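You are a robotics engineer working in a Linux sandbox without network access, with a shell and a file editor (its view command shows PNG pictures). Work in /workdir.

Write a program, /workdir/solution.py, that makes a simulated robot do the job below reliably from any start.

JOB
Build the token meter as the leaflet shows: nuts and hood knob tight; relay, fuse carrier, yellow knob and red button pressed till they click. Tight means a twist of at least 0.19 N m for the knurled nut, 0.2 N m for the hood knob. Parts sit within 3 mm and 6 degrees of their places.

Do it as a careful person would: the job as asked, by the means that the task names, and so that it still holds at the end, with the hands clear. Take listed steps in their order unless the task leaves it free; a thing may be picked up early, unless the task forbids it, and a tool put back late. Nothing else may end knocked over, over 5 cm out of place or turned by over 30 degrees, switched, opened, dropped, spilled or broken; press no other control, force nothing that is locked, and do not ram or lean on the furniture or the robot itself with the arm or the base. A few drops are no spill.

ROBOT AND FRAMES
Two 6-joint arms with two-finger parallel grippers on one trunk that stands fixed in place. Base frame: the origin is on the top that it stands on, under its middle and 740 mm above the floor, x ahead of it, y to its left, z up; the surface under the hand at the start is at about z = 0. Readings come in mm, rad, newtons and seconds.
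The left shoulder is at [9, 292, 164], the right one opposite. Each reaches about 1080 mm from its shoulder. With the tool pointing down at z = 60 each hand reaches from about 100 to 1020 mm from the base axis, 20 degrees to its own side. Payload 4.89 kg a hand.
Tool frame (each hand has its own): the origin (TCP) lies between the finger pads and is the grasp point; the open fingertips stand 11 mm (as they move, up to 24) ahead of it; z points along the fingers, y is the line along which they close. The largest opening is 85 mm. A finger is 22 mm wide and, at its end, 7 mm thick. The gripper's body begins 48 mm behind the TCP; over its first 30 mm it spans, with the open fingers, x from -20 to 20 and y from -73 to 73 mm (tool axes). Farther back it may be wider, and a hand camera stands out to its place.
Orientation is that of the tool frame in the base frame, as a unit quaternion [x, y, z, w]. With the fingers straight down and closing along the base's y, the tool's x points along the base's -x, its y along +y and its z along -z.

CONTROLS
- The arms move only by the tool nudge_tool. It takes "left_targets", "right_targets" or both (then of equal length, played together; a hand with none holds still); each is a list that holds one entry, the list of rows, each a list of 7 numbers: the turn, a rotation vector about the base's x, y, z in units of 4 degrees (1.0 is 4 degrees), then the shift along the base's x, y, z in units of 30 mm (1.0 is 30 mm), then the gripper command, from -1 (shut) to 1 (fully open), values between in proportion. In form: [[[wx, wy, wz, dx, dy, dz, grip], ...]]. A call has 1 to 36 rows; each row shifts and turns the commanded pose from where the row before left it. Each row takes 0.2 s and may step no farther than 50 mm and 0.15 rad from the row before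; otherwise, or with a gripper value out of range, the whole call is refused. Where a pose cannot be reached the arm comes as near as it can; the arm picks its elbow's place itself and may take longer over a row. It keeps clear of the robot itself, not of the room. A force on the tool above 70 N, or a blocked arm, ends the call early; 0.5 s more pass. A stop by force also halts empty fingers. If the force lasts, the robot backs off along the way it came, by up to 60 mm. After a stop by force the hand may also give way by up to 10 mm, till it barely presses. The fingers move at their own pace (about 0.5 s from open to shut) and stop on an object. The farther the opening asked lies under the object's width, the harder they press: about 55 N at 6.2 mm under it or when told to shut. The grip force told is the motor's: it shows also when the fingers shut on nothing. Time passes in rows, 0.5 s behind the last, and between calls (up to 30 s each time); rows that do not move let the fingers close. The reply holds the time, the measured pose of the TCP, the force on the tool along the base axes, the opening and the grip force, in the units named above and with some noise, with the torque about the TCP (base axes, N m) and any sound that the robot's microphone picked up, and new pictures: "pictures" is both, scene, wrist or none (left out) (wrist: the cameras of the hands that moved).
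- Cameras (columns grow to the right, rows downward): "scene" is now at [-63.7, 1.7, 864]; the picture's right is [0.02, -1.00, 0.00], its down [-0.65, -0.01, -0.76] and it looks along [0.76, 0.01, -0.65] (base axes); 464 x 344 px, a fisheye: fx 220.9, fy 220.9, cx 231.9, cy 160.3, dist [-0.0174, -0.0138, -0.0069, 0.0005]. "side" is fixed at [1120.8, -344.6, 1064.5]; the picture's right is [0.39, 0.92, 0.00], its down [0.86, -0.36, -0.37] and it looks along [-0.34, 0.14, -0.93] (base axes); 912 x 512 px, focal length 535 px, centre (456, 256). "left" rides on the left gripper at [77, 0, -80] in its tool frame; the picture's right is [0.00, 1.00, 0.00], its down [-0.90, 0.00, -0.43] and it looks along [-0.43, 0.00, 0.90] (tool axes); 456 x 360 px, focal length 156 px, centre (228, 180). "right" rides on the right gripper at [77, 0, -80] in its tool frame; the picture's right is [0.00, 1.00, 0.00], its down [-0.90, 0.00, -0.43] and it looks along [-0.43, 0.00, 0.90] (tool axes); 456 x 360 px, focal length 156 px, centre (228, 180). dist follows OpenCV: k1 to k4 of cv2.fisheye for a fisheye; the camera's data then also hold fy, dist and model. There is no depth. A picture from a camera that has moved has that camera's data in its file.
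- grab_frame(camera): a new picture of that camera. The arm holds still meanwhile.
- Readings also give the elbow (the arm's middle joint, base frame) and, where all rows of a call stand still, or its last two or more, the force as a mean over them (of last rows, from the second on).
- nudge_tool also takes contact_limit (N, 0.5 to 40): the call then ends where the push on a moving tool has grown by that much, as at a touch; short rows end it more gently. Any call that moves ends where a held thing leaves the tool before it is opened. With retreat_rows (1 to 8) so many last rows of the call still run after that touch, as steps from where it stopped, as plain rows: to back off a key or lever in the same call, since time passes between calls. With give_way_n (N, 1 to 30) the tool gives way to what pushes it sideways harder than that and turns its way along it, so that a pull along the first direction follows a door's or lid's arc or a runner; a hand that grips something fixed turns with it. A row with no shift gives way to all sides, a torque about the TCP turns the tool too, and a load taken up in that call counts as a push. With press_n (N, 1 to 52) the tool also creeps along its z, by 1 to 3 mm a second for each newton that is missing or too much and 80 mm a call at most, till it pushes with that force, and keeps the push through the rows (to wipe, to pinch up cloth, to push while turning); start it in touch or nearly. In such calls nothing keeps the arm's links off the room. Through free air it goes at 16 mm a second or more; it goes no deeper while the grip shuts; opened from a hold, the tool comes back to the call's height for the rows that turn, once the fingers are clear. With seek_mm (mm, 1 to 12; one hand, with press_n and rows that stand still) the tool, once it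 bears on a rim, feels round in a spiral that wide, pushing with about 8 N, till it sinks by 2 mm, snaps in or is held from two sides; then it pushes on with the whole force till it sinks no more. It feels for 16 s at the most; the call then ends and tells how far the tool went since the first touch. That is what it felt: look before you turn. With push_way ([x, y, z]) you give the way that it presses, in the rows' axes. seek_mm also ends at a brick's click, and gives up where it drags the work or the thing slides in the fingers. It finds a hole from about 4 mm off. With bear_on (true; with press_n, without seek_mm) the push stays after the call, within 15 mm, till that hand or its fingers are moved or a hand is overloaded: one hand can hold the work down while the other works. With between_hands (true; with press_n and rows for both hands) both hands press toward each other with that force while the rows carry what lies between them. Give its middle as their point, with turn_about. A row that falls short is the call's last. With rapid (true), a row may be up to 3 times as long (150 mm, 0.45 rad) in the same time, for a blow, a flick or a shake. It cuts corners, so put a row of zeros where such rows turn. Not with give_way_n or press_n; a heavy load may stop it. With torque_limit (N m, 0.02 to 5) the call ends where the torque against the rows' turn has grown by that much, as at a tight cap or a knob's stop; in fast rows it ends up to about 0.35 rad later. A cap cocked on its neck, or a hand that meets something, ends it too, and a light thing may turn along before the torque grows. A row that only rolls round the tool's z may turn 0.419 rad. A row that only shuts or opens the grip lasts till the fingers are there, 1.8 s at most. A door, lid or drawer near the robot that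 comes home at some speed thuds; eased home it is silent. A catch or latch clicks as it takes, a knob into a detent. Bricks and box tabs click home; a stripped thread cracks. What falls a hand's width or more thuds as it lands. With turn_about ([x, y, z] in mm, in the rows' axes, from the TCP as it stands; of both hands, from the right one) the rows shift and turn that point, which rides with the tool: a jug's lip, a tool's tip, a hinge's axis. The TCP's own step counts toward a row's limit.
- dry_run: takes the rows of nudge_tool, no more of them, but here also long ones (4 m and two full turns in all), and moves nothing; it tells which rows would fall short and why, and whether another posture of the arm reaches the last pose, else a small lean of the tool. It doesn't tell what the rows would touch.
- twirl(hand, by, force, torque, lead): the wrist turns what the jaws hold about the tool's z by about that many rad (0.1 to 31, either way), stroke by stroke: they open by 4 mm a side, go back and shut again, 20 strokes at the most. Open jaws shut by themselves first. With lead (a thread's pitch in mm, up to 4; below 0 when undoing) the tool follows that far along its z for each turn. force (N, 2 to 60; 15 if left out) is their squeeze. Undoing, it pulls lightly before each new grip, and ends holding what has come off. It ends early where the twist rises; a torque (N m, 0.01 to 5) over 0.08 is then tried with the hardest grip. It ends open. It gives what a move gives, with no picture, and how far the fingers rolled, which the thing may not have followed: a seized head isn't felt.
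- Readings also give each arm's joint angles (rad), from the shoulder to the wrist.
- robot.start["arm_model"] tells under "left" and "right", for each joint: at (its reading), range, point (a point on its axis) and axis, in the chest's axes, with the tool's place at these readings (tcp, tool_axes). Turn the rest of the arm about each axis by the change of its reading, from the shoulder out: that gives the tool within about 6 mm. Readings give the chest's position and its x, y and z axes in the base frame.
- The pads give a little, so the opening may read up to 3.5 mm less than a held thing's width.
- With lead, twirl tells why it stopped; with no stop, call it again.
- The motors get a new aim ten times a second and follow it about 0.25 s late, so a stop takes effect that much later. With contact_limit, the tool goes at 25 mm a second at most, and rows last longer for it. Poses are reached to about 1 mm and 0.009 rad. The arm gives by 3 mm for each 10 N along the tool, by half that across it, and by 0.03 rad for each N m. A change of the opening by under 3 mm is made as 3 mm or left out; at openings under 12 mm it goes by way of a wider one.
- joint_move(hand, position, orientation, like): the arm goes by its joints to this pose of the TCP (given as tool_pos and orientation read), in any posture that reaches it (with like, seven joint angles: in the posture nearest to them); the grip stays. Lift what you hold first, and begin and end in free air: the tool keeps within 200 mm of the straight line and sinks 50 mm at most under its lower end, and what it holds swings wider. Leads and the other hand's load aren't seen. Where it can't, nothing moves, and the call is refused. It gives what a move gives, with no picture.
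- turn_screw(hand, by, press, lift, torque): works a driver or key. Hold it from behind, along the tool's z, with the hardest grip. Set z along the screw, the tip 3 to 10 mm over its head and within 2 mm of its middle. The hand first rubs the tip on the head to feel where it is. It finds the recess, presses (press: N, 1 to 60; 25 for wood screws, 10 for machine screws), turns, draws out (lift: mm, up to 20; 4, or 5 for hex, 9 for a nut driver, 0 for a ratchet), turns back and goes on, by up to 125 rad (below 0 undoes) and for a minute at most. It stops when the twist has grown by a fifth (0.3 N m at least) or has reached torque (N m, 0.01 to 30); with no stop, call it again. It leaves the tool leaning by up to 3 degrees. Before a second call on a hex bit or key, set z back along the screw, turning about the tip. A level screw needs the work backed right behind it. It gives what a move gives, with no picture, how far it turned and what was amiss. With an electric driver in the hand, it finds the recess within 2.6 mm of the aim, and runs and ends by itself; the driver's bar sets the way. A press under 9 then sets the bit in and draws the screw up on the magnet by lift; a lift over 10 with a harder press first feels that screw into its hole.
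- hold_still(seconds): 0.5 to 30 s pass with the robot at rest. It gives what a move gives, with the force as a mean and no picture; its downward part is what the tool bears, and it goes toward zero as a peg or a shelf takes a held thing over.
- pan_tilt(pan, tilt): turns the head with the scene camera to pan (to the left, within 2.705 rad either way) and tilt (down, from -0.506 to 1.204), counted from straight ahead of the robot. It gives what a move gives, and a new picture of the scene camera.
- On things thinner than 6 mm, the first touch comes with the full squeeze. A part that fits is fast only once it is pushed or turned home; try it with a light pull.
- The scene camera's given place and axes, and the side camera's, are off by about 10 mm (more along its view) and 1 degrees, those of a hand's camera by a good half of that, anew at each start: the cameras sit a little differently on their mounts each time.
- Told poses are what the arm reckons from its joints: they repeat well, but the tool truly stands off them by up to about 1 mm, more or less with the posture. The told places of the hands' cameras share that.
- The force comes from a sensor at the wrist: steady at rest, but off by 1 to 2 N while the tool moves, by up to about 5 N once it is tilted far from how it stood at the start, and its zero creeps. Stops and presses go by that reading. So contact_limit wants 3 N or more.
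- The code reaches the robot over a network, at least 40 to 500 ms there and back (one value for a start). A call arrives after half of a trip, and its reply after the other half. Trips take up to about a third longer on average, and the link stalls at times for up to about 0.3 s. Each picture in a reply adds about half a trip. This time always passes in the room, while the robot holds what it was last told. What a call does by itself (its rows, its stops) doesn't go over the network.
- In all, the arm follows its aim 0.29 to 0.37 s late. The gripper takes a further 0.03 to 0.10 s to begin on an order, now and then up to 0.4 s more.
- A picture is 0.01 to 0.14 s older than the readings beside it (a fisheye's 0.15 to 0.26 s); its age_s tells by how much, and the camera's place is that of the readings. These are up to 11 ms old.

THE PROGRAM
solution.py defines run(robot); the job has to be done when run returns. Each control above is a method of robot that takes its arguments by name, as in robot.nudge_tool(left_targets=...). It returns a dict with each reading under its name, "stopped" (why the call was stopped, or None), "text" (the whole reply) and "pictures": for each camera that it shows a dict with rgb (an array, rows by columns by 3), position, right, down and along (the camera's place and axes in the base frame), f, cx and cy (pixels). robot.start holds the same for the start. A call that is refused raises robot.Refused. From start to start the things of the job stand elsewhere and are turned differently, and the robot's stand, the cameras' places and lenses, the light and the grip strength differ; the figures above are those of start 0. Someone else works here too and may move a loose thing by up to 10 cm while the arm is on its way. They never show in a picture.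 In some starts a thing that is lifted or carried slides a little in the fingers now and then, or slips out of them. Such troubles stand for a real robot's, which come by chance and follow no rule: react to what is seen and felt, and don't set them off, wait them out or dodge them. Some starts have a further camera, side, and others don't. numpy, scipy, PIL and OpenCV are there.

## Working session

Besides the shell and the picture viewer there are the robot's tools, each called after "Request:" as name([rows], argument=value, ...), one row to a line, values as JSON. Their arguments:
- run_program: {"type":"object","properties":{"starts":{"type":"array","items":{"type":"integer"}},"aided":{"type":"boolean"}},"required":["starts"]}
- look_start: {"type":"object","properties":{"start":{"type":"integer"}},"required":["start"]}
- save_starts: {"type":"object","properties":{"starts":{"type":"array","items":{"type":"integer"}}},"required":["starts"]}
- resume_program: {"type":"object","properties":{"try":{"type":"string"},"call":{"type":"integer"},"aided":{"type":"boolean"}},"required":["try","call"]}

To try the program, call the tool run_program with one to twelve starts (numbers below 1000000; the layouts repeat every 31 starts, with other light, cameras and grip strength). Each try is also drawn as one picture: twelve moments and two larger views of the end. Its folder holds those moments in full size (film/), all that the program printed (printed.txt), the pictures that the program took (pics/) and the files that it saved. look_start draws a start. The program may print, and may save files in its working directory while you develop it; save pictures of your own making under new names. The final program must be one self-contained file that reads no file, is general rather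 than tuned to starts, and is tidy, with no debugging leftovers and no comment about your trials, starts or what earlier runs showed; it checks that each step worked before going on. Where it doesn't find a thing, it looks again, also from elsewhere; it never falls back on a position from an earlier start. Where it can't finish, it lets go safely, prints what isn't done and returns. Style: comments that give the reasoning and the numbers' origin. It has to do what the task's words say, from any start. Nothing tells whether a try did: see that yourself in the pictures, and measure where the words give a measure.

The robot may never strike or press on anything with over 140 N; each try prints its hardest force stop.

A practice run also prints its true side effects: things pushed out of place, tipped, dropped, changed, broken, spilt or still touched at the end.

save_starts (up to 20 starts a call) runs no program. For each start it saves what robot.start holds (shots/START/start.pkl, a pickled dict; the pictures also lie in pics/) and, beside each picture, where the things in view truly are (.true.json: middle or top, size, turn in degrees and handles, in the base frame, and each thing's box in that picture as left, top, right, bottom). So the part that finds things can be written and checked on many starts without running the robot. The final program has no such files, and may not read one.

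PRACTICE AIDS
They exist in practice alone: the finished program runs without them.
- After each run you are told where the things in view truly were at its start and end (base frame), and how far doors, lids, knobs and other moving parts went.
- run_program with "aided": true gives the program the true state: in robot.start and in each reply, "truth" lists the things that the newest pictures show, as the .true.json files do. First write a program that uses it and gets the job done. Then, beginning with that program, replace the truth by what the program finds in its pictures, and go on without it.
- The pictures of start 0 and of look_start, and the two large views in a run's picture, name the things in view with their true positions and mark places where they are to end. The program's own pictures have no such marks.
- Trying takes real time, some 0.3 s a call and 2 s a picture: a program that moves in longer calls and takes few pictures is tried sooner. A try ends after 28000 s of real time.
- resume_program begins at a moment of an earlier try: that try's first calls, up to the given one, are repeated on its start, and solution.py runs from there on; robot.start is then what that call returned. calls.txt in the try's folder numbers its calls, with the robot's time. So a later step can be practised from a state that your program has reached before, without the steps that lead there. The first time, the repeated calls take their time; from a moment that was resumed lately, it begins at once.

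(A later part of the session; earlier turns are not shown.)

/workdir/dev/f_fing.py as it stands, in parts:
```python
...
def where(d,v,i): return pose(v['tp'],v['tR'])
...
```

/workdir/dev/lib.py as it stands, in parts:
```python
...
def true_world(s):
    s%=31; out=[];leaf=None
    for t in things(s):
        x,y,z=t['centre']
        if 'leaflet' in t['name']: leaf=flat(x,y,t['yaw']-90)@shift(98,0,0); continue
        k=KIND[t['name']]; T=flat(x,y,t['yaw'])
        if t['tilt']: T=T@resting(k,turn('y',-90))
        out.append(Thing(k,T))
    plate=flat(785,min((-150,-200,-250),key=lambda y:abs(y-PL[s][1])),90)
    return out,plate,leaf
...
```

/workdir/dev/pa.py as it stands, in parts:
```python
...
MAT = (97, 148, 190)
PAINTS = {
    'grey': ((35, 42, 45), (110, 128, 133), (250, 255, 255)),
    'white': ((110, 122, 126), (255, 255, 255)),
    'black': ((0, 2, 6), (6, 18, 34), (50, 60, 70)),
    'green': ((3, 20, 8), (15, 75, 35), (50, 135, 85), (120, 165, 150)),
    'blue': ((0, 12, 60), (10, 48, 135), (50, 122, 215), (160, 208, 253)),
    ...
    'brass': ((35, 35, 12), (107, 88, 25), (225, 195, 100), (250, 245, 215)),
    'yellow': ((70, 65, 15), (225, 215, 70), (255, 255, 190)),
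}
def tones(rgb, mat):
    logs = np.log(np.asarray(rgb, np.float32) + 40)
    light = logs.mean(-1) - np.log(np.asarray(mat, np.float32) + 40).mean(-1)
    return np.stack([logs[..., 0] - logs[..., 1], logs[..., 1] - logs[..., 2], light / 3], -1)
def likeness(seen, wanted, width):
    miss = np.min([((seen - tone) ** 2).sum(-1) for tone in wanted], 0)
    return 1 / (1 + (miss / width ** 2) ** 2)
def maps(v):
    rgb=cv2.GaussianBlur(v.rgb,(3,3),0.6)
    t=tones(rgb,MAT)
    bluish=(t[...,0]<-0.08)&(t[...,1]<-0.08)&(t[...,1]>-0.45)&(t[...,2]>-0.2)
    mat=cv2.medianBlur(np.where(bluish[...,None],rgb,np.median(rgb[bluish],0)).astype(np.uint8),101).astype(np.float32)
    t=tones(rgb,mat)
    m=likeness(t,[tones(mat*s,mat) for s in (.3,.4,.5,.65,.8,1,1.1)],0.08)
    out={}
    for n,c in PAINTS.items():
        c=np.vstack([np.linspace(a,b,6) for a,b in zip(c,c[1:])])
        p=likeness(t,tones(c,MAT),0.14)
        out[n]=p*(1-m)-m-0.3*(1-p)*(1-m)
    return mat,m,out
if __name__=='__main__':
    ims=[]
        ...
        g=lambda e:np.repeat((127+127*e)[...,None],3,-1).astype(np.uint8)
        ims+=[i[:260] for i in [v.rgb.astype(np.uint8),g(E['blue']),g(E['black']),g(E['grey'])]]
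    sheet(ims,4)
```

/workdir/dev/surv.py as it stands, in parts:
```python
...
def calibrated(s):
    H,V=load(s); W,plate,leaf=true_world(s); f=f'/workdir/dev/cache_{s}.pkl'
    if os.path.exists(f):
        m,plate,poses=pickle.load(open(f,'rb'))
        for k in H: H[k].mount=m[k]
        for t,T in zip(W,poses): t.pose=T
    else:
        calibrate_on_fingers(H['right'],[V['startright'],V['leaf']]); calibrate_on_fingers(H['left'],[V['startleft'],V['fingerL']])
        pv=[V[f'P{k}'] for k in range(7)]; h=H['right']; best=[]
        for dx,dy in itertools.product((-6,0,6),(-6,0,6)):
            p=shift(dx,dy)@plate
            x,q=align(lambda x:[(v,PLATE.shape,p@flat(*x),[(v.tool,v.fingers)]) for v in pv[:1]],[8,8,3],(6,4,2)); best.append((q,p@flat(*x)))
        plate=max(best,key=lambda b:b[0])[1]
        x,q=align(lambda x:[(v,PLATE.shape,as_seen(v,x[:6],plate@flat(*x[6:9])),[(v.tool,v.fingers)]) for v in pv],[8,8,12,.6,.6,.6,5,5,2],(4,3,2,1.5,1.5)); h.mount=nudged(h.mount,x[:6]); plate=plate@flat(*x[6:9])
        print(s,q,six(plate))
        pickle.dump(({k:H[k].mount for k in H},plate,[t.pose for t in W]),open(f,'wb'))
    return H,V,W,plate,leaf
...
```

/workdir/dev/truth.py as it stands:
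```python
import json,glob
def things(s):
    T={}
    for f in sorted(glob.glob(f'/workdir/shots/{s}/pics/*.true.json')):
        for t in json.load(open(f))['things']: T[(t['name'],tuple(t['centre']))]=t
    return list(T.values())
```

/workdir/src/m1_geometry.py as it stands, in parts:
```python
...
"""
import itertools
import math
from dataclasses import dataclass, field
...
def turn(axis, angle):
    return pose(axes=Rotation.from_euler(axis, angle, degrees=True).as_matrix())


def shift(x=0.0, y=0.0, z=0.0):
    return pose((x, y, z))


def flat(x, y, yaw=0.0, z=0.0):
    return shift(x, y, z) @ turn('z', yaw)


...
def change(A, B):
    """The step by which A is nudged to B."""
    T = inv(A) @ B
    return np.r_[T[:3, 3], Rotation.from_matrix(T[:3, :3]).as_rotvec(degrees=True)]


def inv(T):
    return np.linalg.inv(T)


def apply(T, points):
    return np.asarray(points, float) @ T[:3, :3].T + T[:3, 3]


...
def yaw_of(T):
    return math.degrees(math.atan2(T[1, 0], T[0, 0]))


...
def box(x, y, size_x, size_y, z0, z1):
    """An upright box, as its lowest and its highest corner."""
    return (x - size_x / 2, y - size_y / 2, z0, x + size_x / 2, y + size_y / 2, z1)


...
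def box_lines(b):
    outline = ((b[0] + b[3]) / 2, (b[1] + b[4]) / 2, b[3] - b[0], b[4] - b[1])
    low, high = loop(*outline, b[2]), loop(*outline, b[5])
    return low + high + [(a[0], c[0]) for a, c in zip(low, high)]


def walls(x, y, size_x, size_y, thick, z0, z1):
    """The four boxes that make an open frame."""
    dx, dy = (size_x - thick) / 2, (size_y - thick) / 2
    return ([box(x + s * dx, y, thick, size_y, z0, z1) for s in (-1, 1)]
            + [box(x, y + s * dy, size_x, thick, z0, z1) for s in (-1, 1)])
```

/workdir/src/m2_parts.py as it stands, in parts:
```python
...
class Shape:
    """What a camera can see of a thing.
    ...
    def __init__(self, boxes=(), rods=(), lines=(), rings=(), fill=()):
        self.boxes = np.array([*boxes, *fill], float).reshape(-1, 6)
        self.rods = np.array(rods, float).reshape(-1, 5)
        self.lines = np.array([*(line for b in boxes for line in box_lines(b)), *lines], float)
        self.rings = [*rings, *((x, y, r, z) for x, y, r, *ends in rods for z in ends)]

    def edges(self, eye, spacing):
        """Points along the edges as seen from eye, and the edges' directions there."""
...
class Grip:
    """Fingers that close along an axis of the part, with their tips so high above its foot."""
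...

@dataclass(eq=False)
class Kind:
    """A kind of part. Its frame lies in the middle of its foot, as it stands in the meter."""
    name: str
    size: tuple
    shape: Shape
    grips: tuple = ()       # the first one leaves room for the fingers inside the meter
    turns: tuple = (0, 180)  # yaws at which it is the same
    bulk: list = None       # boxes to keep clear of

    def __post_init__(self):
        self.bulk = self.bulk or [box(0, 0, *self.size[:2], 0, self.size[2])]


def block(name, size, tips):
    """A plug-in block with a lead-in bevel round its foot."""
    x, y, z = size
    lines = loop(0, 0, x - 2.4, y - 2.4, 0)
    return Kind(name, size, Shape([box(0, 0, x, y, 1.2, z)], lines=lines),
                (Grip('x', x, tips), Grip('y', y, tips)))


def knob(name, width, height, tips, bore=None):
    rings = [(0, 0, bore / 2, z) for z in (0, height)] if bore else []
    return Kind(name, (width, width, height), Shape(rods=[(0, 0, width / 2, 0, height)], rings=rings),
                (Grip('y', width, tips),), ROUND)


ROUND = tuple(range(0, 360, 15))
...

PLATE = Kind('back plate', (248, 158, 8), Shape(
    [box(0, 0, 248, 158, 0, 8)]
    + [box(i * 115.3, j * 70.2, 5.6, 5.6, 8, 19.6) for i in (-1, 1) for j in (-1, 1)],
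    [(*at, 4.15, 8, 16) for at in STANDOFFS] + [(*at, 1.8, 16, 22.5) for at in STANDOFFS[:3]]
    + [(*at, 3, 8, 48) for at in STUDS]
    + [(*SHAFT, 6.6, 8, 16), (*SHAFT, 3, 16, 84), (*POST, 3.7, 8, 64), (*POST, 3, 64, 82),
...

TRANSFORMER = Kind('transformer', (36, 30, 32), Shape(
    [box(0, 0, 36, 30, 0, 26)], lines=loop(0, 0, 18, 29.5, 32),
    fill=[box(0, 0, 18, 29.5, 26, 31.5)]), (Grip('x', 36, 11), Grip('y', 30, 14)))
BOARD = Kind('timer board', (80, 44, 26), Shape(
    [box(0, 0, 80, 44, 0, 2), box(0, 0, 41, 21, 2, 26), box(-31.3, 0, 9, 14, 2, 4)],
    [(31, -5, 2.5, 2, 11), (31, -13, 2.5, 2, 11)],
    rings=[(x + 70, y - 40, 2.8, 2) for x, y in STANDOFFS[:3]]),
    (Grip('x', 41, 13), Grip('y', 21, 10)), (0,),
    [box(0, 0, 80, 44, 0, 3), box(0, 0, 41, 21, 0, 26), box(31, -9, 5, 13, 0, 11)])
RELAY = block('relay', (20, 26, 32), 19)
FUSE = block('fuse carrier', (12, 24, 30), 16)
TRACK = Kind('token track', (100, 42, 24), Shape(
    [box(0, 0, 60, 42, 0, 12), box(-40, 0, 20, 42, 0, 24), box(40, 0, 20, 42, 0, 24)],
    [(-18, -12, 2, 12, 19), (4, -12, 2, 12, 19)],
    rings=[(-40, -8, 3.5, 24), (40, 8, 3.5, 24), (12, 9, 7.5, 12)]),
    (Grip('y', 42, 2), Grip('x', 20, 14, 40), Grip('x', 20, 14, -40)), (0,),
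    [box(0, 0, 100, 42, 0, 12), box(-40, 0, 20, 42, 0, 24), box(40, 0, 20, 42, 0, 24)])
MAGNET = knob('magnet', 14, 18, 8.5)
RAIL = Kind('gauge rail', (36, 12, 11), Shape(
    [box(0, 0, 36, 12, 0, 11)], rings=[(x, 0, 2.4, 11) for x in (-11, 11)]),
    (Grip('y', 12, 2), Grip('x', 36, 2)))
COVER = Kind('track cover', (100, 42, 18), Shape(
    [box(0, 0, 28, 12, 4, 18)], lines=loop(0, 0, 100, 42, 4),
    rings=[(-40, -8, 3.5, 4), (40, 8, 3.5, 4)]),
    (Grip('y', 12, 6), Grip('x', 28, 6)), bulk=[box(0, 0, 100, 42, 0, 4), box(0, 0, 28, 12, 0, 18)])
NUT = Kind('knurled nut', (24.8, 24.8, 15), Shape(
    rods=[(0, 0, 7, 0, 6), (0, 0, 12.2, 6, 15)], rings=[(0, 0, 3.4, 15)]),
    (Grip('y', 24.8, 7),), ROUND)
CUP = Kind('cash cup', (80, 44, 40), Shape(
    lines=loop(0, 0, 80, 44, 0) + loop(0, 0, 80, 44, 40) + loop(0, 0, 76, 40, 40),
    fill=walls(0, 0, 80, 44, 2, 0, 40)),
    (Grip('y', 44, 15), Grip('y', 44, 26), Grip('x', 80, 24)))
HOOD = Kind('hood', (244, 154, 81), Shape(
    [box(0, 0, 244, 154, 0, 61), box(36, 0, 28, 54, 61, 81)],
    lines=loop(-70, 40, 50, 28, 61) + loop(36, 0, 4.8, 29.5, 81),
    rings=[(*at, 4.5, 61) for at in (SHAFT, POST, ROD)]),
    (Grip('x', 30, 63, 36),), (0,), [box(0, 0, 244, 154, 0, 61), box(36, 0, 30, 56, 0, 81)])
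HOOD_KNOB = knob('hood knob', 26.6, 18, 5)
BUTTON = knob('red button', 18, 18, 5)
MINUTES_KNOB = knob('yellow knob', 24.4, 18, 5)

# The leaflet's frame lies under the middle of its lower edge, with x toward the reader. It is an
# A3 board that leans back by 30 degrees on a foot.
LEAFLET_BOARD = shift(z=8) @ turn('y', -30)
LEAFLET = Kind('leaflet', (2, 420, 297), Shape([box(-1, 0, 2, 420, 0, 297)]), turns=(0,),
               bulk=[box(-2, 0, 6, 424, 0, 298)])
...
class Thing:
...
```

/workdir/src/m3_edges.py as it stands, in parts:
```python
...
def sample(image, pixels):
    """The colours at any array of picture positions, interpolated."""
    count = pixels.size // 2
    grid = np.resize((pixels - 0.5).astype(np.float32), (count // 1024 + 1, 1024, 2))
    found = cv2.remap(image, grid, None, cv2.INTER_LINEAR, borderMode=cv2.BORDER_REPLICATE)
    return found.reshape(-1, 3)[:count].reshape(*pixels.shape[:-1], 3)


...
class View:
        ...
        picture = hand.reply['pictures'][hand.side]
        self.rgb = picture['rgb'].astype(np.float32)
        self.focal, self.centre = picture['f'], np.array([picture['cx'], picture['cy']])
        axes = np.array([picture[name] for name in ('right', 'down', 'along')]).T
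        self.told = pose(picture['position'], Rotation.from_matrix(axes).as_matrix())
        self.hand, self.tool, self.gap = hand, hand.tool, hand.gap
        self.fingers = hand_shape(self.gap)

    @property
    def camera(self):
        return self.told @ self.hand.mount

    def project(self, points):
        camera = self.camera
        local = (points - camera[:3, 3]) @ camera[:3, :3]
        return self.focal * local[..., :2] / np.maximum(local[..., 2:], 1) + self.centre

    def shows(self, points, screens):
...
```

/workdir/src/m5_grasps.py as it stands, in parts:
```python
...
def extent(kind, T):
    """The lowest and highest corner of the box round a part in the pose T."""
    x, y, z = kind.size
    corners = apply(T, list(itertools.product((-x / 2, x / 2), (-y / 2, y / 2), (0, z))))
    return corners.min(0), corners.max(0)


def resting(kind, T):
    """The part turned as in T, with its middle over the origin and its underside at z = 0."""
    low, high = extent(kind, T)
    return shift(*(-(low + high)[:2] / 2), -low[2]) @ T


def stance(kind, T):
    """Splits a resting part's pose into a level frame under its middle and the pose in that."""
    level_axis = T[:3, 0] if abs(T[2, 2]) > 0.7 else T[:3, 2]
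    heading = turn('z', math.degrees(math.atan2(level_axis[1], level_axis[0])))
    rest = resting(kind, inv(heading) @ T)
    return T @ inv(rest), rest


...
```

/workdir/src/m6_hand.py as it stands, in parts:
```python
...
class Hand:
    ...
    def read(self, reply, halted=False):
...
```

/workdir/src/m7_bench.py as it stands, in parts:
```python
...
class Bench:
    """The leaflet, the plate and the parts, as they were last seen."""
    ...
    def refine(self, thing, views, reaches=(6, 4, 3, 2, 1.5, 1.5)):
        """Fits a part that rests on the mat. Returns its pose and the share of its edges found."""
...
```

View /workdir/pics/m.png

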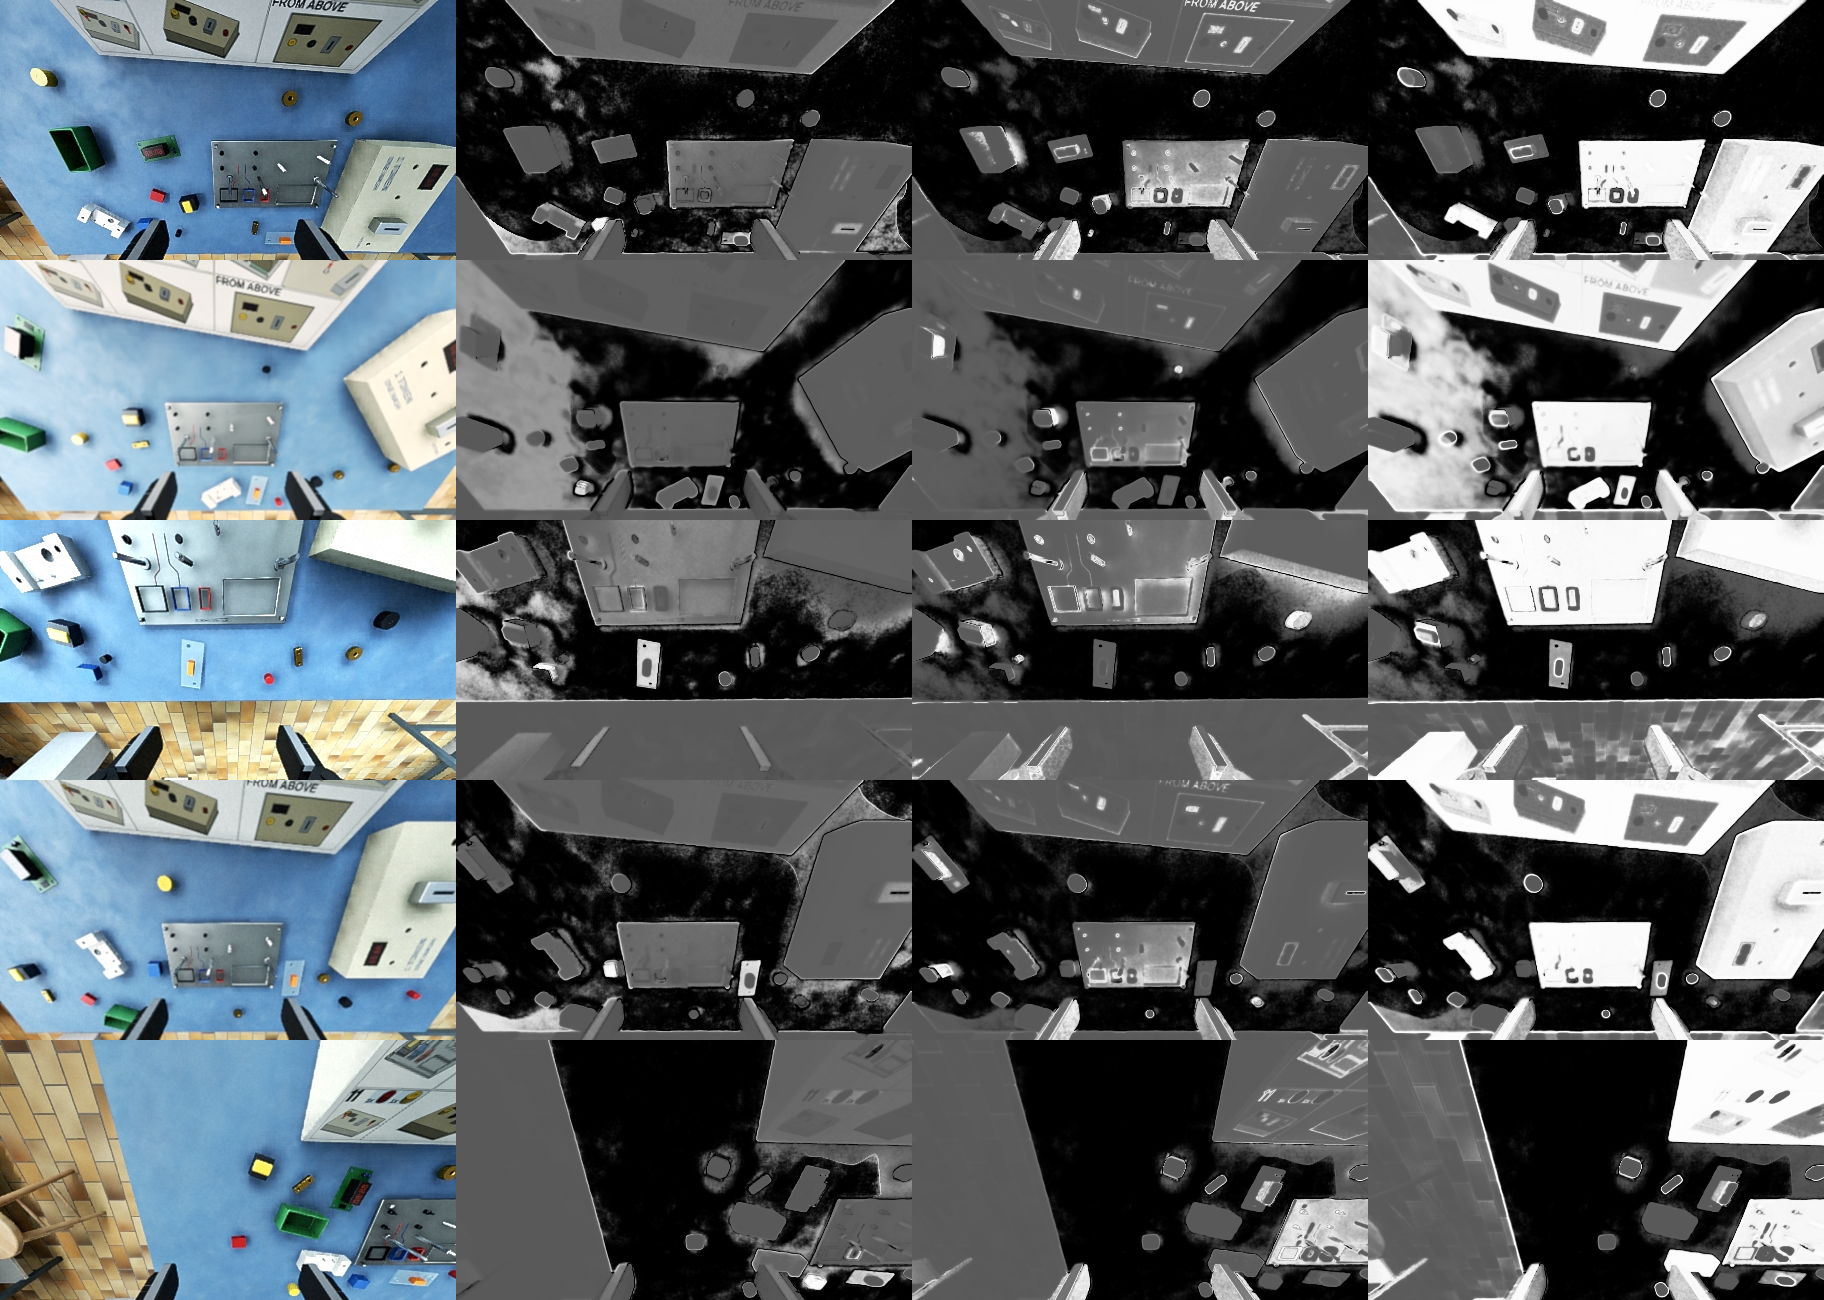

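```bash
cd /workdir/dev && python3 - <<'E'
s=open('pa.py').read()
a=s.index('def maps(v):'); b=s.index("if __name__")
s=s[:a]+'''def mat_colour(rgb):
    logs=np.log(cv2.GaussianBlur(rgb,(0,0),1.2)+40)
    slope=np.sqrt(sum(cv2.Sobel(logs,-1,*way)**2 for way in ((1,0),(0,1))).max(-1))/8
    blue=(logs[...,2]-logs[...,0]>0.12)&(logs[...,2]-logs[...,1]>0.04)&(rgb[...,2]>50)
    count,labels,stats,_=cv2.connectedComponentsWithStats((blue&(slope<0.02)).astype(np.uint8),connectivity=4)
    area=stats[:,cv2.CC_STAT_AREA]; area[0]=0
    bare=(area>0.15*area.max())[labels]
    colour=np.median(rgb[bare],0)
    for size in (81,25):
        w=cv2.blur(bare.astype(np.float32),(size,size))[...,None]
        colour=(cv2.blur(rgb*bare[...,None],(size,size))+0.03*colour)/(w+0.03)
    return bare,colour
def maps(v):
    rgb=cv2.GaussianBlur(v.rgb,(3,3),0.6)
    bare,mat=mat_colour(v.rgb); plain=np.median(rgb[bare],0)
    t=tones(rgb,plain)
    m=likeness(t,[tones(mat*s,plain) for s in (.5,.65,.8,1,1.1)],0.08)
    out={}
    for n,c in PAINTS.items():
        c=np.vstack([np.linspace(a,b,6) for a,b in zip(c,c[1:])])
        p=likeness(t,tones(c,MAT),0.14)
        out[n]=p-m-0.3*(1-p)*(1-m)
    out['bare']=np.where(bare[...,None],mat,0).astype(np.uint8)
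    return mat,m,out
'''+s[b:].replace("g(E['grey'])","E['bare']")
open('pa.py','w').write(s)
E
export OMP_NUM_THREADS=1 OPENBLAS_NUM_THREADS=1; python3 pa.py
```

```text
0.5060076713562012
0.4910421371459961
0.47176265716552734
0.47797679901123047
0.4721031188964844
```

View /workdir/pics/m.png

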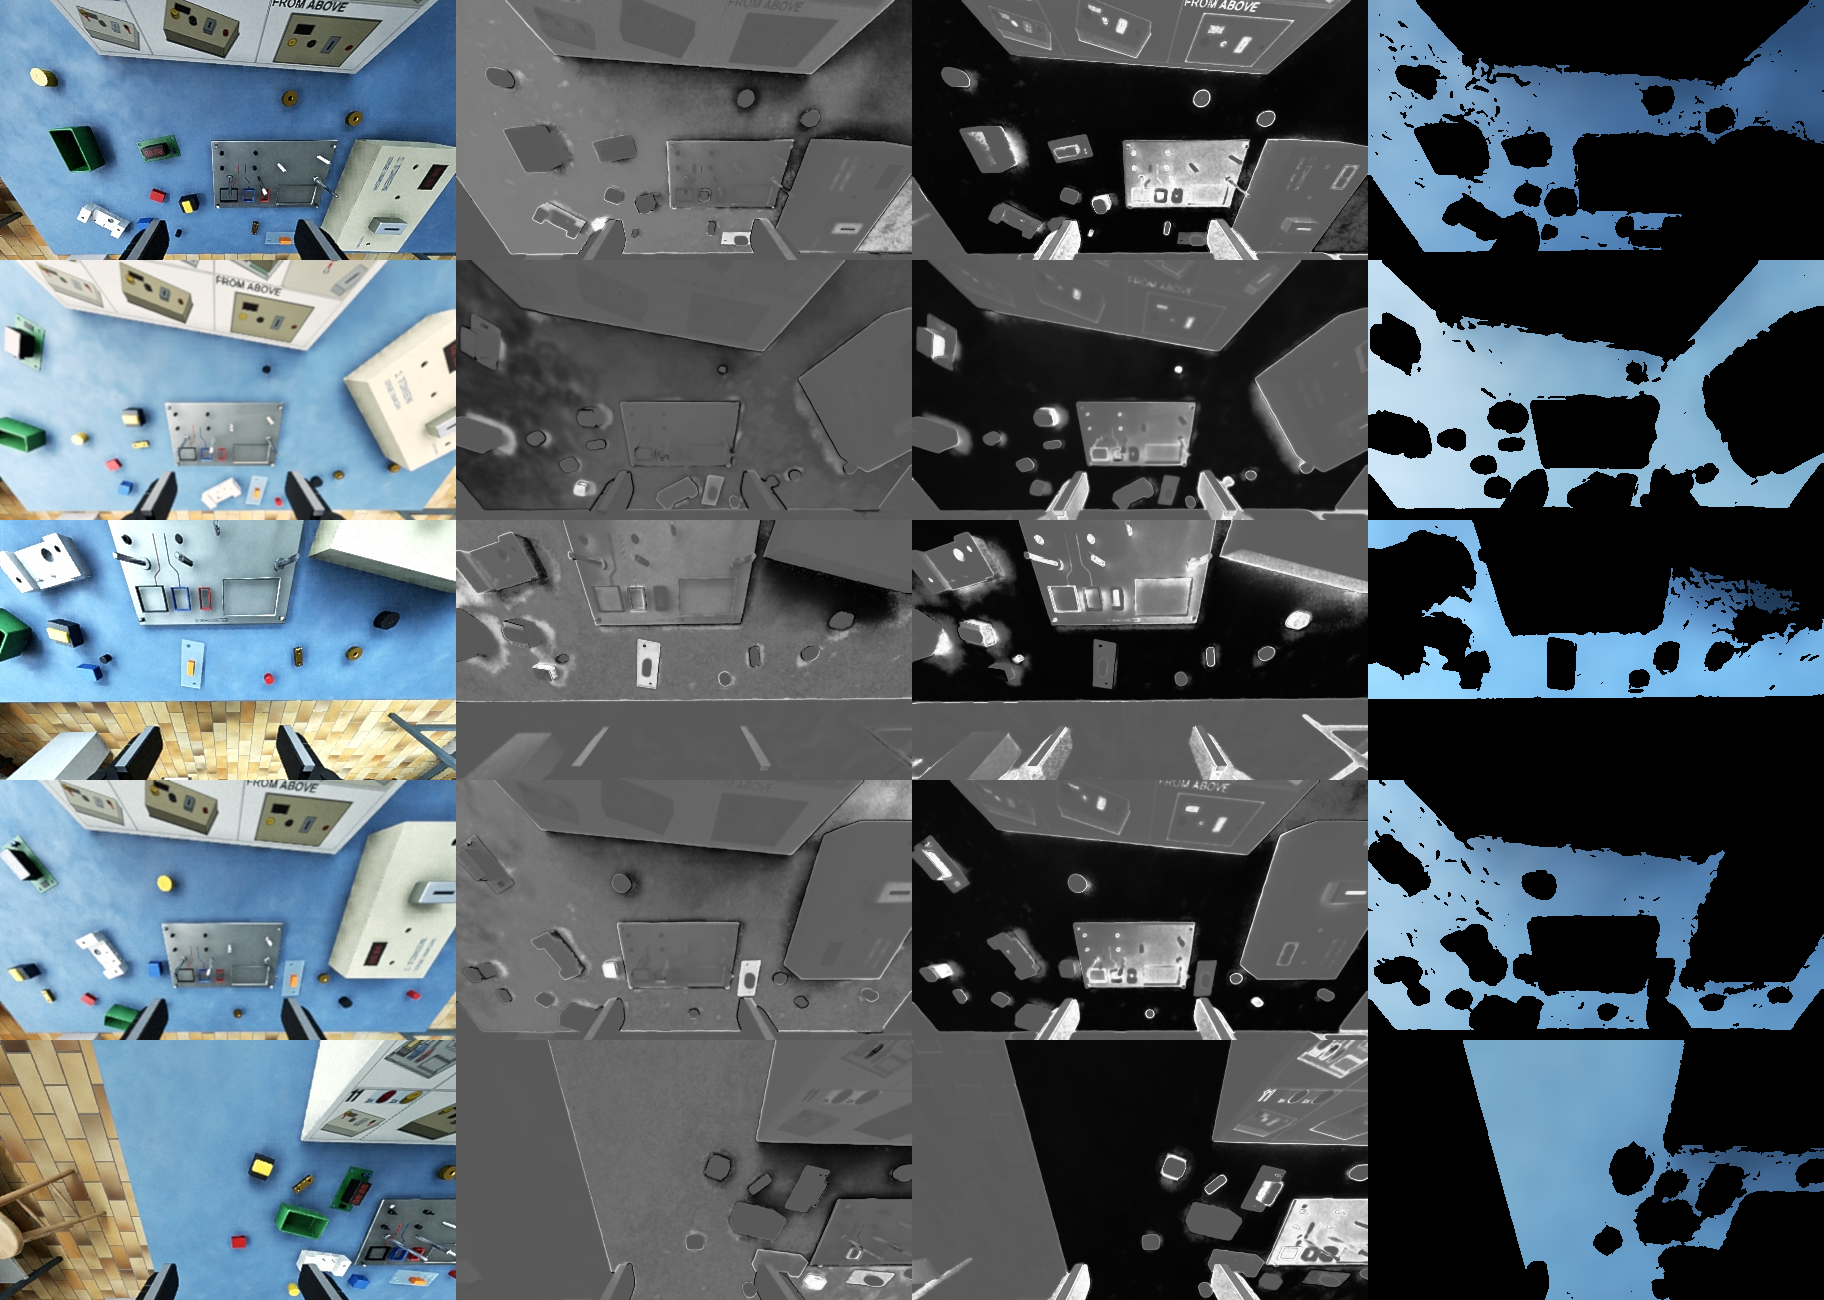

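```bash
cd /workdir && cp -r src src_ctx3 && python3 - <<'E'
p='src/m2_parts.py'; s=open(p).read()
s=s.replace('''    name: str
    size: tuple
    shape: Shape
''','''    name: str
    paints: tuple           # that of the shape's first solid, and that of the others
    size: tuple
    shape: Shape
''')
s=s.replace('def block(name, size, tips):','def block(name, paint, size, tips):').replace("return Kind(name, size, Shape([box(0, 0, x, y, 1.2, z)]","return Kind(name, (paint, paint), size, Shape([box(0, 0, x, y, 1.2, z)]")
a=s.index('def knob('); b=s.index('ROUND = ')
s=s[:a]+'''def knob(name, paint, width, height, tips):
    return Kind(name, (paint, paint), (width, width, height),
                Shape(rods=[(0, 0, width / 2, 0, height)]), (Grip('y', width, tips),), ROUND)


'''+s[b:]
for n,pp in [("'back plate'","('grey', 'grey')"),("'transformer'","('black', 'yellow')"),("'timer board'","('green', 'black')"),("'token track'","('white', 'white')"),("'gauge rail'","('brass', 'brass')"),("'track cover'","('orange', 'orange')"),("'knurled nut'","('brass', 'black')"),("'cash cup'","('green', 'green')"),("'hood'","('beige', 'grey')"),("'leaflet'","('grey', 'grey')")]:
    assert f"Kind({n}, " in s,n
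    s=s.replace(f"Kind({n}, ",f"Kind({n}, {pp}, ")
for n,pp in [("block('relay'","'blue'"),("block('fuse carrier'","'red'"),("knob('magnet'","'black'"),("knob('hood knob'","'black'"),("knob('red button'","'red'"),("knob('yellow knob'","'yellow'")]:
    s=s.replace(n+", ",n+", "+pp+", ")
s=s.replace("rods=[(0, 0, 7, 0, 6), (0, 0, 12.2, 6, 15)], rings=[(0, 0, 3.4, 15)]),","rods=[(0, 0, 12.2, 6, 15), (0, 0, 7, 0, 6), (0, 0, 3.4, -0.1, 15.1)]),")
s=s.replace("fill=walls(0, 0, 80, 44, 2, 0, 40)),","fill=[box(0, 0, 80, 44, 0, 2), *walls(0, 0, 80, 44, 2, 0, 40)]),")
a=s.index("# The leaflet's frame"); b=s.index('@dataclass(eq=False)\nclass Thing')
s=s[:a]+'''# The leaflet is an A3 board that leans back by 30 degrees on a low foot.
LEAFLET = Kind('leaflet', ('grey', 'grey'), (2, 420, 306), Shape([box(0, 0, 2, 420, 9, 306)]),
               turns=(0,), bulk=[box(-1, 0, 6, 424, 0, 307)])


'''+s[b:]
s=s.replace("        self.rings = [*rings,","        self.rings = [*rings,")
open(p,'w').write(s)
p='dev/lib.py'; s=open(p).read()
s=s.replace("leaf=flat(x,y,t['yaw']-90)@shift(98,0,0); continue","leaf=flat(x,y,t['yaw']-90)@shift(102.5,0,0); continue")
s+="LEAFLET_BOARD=turn('y',-30)\n"
open(p,'w').write(s)
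E
cat > src/m6a_colour.py <<'E'


# ---------------------------------------------------------------- finding things by colour

# Each paint from shade to glare, as a camera shows it where it shows the mat like MAT.
MAT = (97, 148, 190)
PAINTS = {
    'grey': ((35, 42, 45), (110, 128, 133), (250, 255, 255)),
    'white': ((110, 122, 126), (255, 255, 255)),
    'beige': ((55, 60, 52), (183, 190, 172), (255, 255, 242)),
    'black': ((0, 2, 6), (6, 18, 34), (50, 60, 70)),
    'green': ((3, 20, 8), (15, 75, 35), (50, 135, 85), (120, 165, 150)),
    'blue': ((0, 12, 60), (10, 48, 135), (50, 122, 215), (160, 208, 253)),
    'red': ((70, 10, 15), (190, 40, 45), (253, 180, 190)),
    'orange': ((110, 55, 20), (225, 145, 55), (250, 205, 150)),
    'brass': ((35, 35, 12), (107, 88, 25), (225, 195, 100), (250, 245, 215)),
    'yellow': ((70, 65, 15), (225, 215, 70), (255, 255, 190)),
}


def tones(rgb, mat):
    """Two colour ratios and the lightness against the mat. Adding 40 calms the dark pixels."""
    logs = np.log(np.asarray(rgb, np.float32) + 40)
    light = logs.mean(-1) - np.log(np.float32(mat) + 40).mean()
    return np.array([logs[..., 0] - logs[..., 1], logs[..., 1] - logs[..., 2], light / 3])


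def likeness(seen, wanted, width):
    """From 0 to 1, how near each seen tone comes to any of the wanted ones."""
    miss = functools.reduce(np.minimum, (sum((a - b) ** 2 for a, b in zip(seen, tone))
                                         for tone in wanted))
    return 1 / (1 + (miss / width ** 2) ** 2)


class Colours:
    """For each pixel of a picture, how much speaks for a paint and against the mat."""

    def __init__(self, rgb):
        # Glare and shade change the mat's colour, but smoothly, while things have sharp outlines.
        logs = np.log(cv2.GaussianBlur(rgb, (0, 0), 1.2) + 40)
        slope = np.hypot(cv2.Sobel(logs, -1, 1, 0), cv2.Sobel(logs, -1, 0, 1)).max(-1) / 8
        blue = (logs[..., 2:] - logs[..., :2] > (0.12, 0.04)).all(-1) & (rgb[..., 2] > 50)
        patches = cv2.connectedComponents(np.uint8(blue & (slope < 0.02)), connectivity=4)[1]
        areas = np.r_[0, np.bincount(patches.ravel())[1:]]
        self.bare = (areas > max(0.1 * areas.max(), 300))[patches]
        mat = local = np.median(rgb[self.bare], 0) if self.bare.any() else np.float32(MAT)
        weights = np.float32(self.bare)
        for size in ((81, 81), (25, 25)):
            local = ((cv2.blur(rgb * weights[..., None], size) + 0.03 * local)
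                     / (cv2.blur(weights, size)[..., None] + 0.03))
        self.tones = tones(cv2.GaussianBlur(rgb, (3, 3), 0.6), mat)
        shades = (tones(local * shade, mat) for shade in (0.5, 0.65, 0.8, 1, 1.1))
        self.mat = likeness(self.tones, shades, 0.08)
        self.known = {}

    def evidence(self, paint):
        if paint not in self.known:
            marks = PAINTS[paint]
            scale = np.vstack([np.linspace(a, b, 6) for a, b in zip(marks, marks[1:])])
            like = likeness(self.tones, tones(scale, MAT).T, 0.14)
            found = like - self.mat - 0.3 * (1 - like) * (1 - self.mat)
            self.known[paint] = np.where(self.bare, np.minimum(found, -0.5), found)
        return self.known[paint]


def silhouette(view, T, boxes):
    """The pixels that these boxes cover, and two more all round."""
    mask = np.zeros(view.rgb.shape[:2], np.uint8)
    for b in boxes:
        ends = np.array(box_lines(b))
        points = apply(T, np.linspace(ends[:, 0], ends[:, 1], 12).reshape(-1, 3))
        points = points[apply(inv(view.camera), points)[:, 2] > 5]
        if len(points):
            cv2.fillConvexPoly(mask, cv2.convexHull(np.int32(view.project(points))), 1)
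    return cv2.dilate(mask, np.ones((5, 5), np.uint8)) > 0


class Search:
    """Looks for one kind of thing in some views, where the other things leave them open."""

    def __init__(self, kind, views, others):
        self.kind, self.views, self.images = kind, views, []
        for view in views:
            shown = ~silhouette(view, view.tool, view.fingers.boxes)
            for thing in others:
                shown &= ~silhouette(view, thing.pose, thing.kind.bulk)
            layers = [shown * view.colours.evidence(paint) for paint in kind.paints]
            self.images.append(np.float32(np.dstack([*layers, shown])))

    def read(self, k, points):
        """The evidence for both paints, and whether the place is shown at all."""
        view = self.views[k]
        pixels = view.project(points)
        inside = (np.abs(pixels - view.centre) < view.centre).all(-1, keepdims=True)
        return sample(self.images[k], pixels) * inside

    def leads(self, area, height):
        """Places at that height where the paints gather in all views, the strongest first."""
        grid = np.stack(np.meshgrid(*(np.arange(*ends, 4.0) for ends in area), [height]), -1)[:, :, 0]
        read = np.array([self.read(k, grid) for k in range(len(self.views))])
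        found = read[..., :2].max(-1).sum(0) / (read[..., 2].sum(0) + 0.5)
        width = np.ptp(self.kind.shape.edges(np.zeros(3), 5)[0], axis=0)[:2].mean()
        found = cv2.GaussianBlur(np.maximum(found, 0), (0, 0), width / 16)
        while found.max() > 0.02:
            place = grid.reshape(-1, 3)[found.argmax()]
            yield place
            found[np.linalg.norm(grid - place, axis=-1) < 0.7 * width] = 0

    def contrast(self, T, offsets=np.zeros((1, 3))):
        """For each offset from the pose T, how much more paint lies in the outline than round it.

        It is near 1 for a perfect match, and near 0 on bare mat or inside a larger patch.
        """
        shape, size = self.kind.shape, np.array(self.kind.size)
        middle, rim = size * (0, 0, 0.5), 2.5 + 0.04 * size.max()
        ticks = np.linspace(-1, 1, 25) * (np.linalg.norm(size) / 2 + rim)
        sums = np.zeros((2, 2, len(offsets)))
        for k, view in enumerate(self.views):
            eye = apply(inv(T), view.camera[:3, 3])
            across = np.linalg.svd([middle - eye])[2][1:]
            rays = middle - eye + np.array(list(itertools.product(ticks, ticks))) @ across
            inner, outer = shape.depths(eye, rays), shape.depths(eye, rays, rim)
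            hit = np.isfinite(inner.min(1))
            for j, (depths, chosen) in enumerate(((inner, hit), (outer, np.isfinite(outer.min(1)) & ~hit))):
                depths = depths[chosen]
                points = apply(T, eye + rays[chosen] * depths.min(1, keepdims=True))
                read = self.read(k, points + offsets[:, None])
                paint = np.where(depths.argmin(1) > 0, read[..., 1], read[..., 0])
                sums[j] += np.array([paint.sum(1), read[..., 2].sum(1)]) / max(len(points), 1)
        # What is hardly shown must not score high.
        inside, around = sums[:, 0] / (sums[:, 1] + 0.25)
        return (inside - around) / 2

    def best_pose(self, place, rest, rises=(0,)):
        """The pose near the place in which a part that rests so matches best, and its contrast."""
        span, yaws = 0.25 * max(self.kind.size) + 4, np.arange(0, 360, 15.0)
        if np.allclose(rest[:3, :3], np.eye(3)):
            yaws = yaws[:len(yaws) // len(self.kind.turns)]
        level = shift(*place)
        for spin in (6, 2, 0):
            ticks = np.linspace(-span, span, 7)
            offsets = np.array(list(itertools.product(ticks, ticks, rises)))
            scores = np.array([self.contrast(level @ turn('z', yaw) @ rest, offsets) for yaw in yaws])
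            i, j = np.unravel_index(scores.argmax(), scores.shape)
            level = shift(*offsets[j]) @ level @ turn('z', yaws[i])
            span, rises, yaws = span / 2.5, (0,), spin * np.arange(-2, 3)[:len(yaws)]
        return level @ rest, scores.max()
E
python3 - <<'E'
p='/workdir/src/m1_geometry.py'; s=open(p).read(); s=s.replace('import itertools\n','import functools\nimport itertools\n'); open(p,'w').write(s)
p='/workdir/src/m3_edges.py'; s=open(p).read(); s=s.replace('''    @property
    def camera(self):''','''    @functools.cached_property
    def colours(self):
        return Colours(self.rgb)

    @property
    def camera(self):'''); open(p,'w').write(s)
E
cat > dev/d1.py <<'E'
from surv import *
AREA=((440,1030),(-760,400))
ORDER=[HOOD,PLATE,TRACK,CUP,BOARD,COVER,TRANSFORMER,RELAY,FUSE,HOOD_KNOB,MINUTES_KNOB,NUT,NUT,RAIL,BUTTON,MAGNET]
for s in map(int,sys.argv[1:]):
    H,V,W,plate,leaf=calibrated(s); W=W+[Thing(PLATE,plate)]; t0=time.time()
    b=Bench(); rest=resting(LEAFLET,turn('y',-30))
    S=Search(LEAFLET,[V['leaf'],V['startright']],[])
    R=[S.best_pose(p*(1,1,0),rest) for p in itertools.islice(S.leads(((300,700),(-600,200)),130),2)]
    T,c=max(R,key=lambda r:r[1]); b.leaflet=Thing(LEAFLET,T); T2,q=b.refine(b.leaflet,S.views); b.leaflet.pose=T2
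    print(s,'leaf',[round(r[1],2) for r in R],change(leaf@LEAFLET_BOARD,T)[[0,1,5]],change(leaf@LEAFLET_BOARD,T2)[[0,1,5]],round(q,2),round(time.time()-t0,1))
    views=[V[k] for k in ['R0','R1','R2','R3','L0','L1']]; line=[]
    for kind in ORDER:
        t0=time.time(); rest=resting(kind,turn('y',-90)) if kind in (RELAY,FUSE) else np.eye(4)
        S=Search(kind,views,[b.leaflet,*b.things]); R=[]
        for p in itertools.islice(S.leads(AREA,0.7*extent(kind,rest)[1][2]),3): R.append(S.best_pose(p*(1,1,0),rest))
        R.sort(key=lambda r:-r[1]); th=Thing(kind,R[0][0]); T,q=b.refine(th,views,(3,2,1.5)); th.pose=T; b.things.append(th)
        mid=lambda T:apply(T,(0,0,kind.size[2]/2))
        tr=min((t for t in W if t.kind is kind),key=lambda t:np.linalg.norm(mid(t.pose)-mid(T)))
        a=(yaw_of(stance(kind,T)[0])-yaw_of(stance(kind,tr.pose)[0])+90)%360-90 if kind.turns!=ROUND else 0
        d=np.linalg.norm(mid(tr.pose)-mid(T))
        print(f"   {kind.name[:11]:11s} c",' '.join(f'{r[1]:.2f}' for r in R),f'q {q:.2f} d {d:.1f} a {a:.0f} t {time.time()-t0:.1f}','<<<<' if d>3 or 8<abs(a)<172 else '')
E
cd dev; export OMP_NUM_THREADS=1 OPENBLAS_NUM_THREADS=1; (python3 d1.py 0 > /tmp/a0 2>&1 & python3 d1.py 5 > /tmp/a1 2>&1; wait; paste /tmp/a0 /tmp/a1)
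```

```text
0 leaf [np.float64(0.6), np.float64(0.56)] [-2.78 -1.69 -0.  ] [-3.21  0.39  0.35] 0.83 0.4	5 leaf [np.float64(0.24), np.float64(0.53)] [ -5.8  -16.86   0.  ] [-3.01  1.01 -0.15] 0.7 0.3
   hood        c 0.65 0.35 0.34 q 0.80 d 2.8 a 0 t 1.9 	   hood        c 0.68 0.41 0.34 q 0.62 d 1.2 a 1 t 1.6 
   back plate  c 0.75 0.64 0.15 q 0.28 d 2.0 a 181 t 3.2 	   back plate  c 0.74 0.62 0.21 q 0.38 d 0.4 a 180 t 2.9 
   token track c 0.71 0.71 0.49 q 0.73 d 1.1 a 180 t 1.3 	   token track c 0.69 0.69 0.59 q 0.83 d 0.7 a -0 t 1.3 
   cash cup    c 0.56 0.56 0.34 q 0.65 d 0.6 a 180 t 1.1 	   cash cup    c 0.56 0.56 0.56 q 0.54 d 1.8 a -0 t 0.9 
   timer board c 0.51 0.29 0.27 q 0.87 d 0.9 a -1 t 1.2 	   timer board c 0.41 0.28 0.23 q 0.78 d 0.8 a 180 t 1.2 
   track cover c 0.26 0.24 0.18 q 0.18 d 661.0 a 78 t 0.5 <<<<	   track cover c 0.25 0.24 0.11 q 0.14 d 655.5 a 79 t 0.3 <<<<
   transformer c 0.63 0.12 0.12 q 0.74 d 0.3 a -0 t 0.8 	   transformer c 0.52 0.31 0.14 q 0.82 d 0.7 a 1 t 0.8 
   relay       c 0.27 0.27 0.27 q 0.90 d 0.6 a -0 t 1.0 	   relay       c 0.24 0.24 0.20 q 0.33 d 215.9 a -3 t 1.1 <<<<
   fuse carrie c 0.55 0.55 0.35 q 0.82 d 1.6 a 180 t 1.2 	   fuse carrie c 0.47 0.47 0.37 q 0.82 d 0.9 a 0 t 1.2 
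   hood knob   c 0.42 0.13 0.09 q 0.62 d 2.0 a 0 t 0.1 	   hood knob   c 0.52 0.22 0.20 q 0.55 d 0.9 a 0 t 0.2 
   yellow knob c 0.60 0.44 0.17 q 0.94 d 0.6 a 0 t 0.1 	   yellow knob c 0.58 0.15 0.09 q 0.89 d 0.5 a 0 t 0.1 
   knurled nut c 0.20 0.20 0.20 q 0.22 d 627.9 a 0 t 0.3 <<<<	   knurled nut c 0.17 0.16 0.06 q 0.31 d 350.7 a 0 t 0.2 <<<<
   knurled nut c 0.21 0.20 0.14 q 0.25 d 641.0 a 0 t 0.2 <<<<	   knurled nut c 0.18 0.06 0.05 q 0.29 d 344.4 a 0 t 0.1 <<<<
   gauge rail  c 0.31 0.25 0.25 q 0.44 d 619.0 a 4 t 0.7 <<<<	   gauge rail  c 0.19 0.13 0.11 q 0.25 d 494.4 a 162 t 0.6 <<<<
   red button  c 0.41 0.41 0.41 q 0.84 d 1.9 a 0 t 0.2 	   red button  c 0.40 0.40 0.40 q 0.63 d 0.9 a 0 t 0.2 
   magnet      c 0.48 0.12 0.08 q 0.74 d 1.2 a 0 t 0.2 	   magnet      c 0.23 0.16 0.13 q 0.23 d 122.9 a 0 t 0.1 <<<<
```

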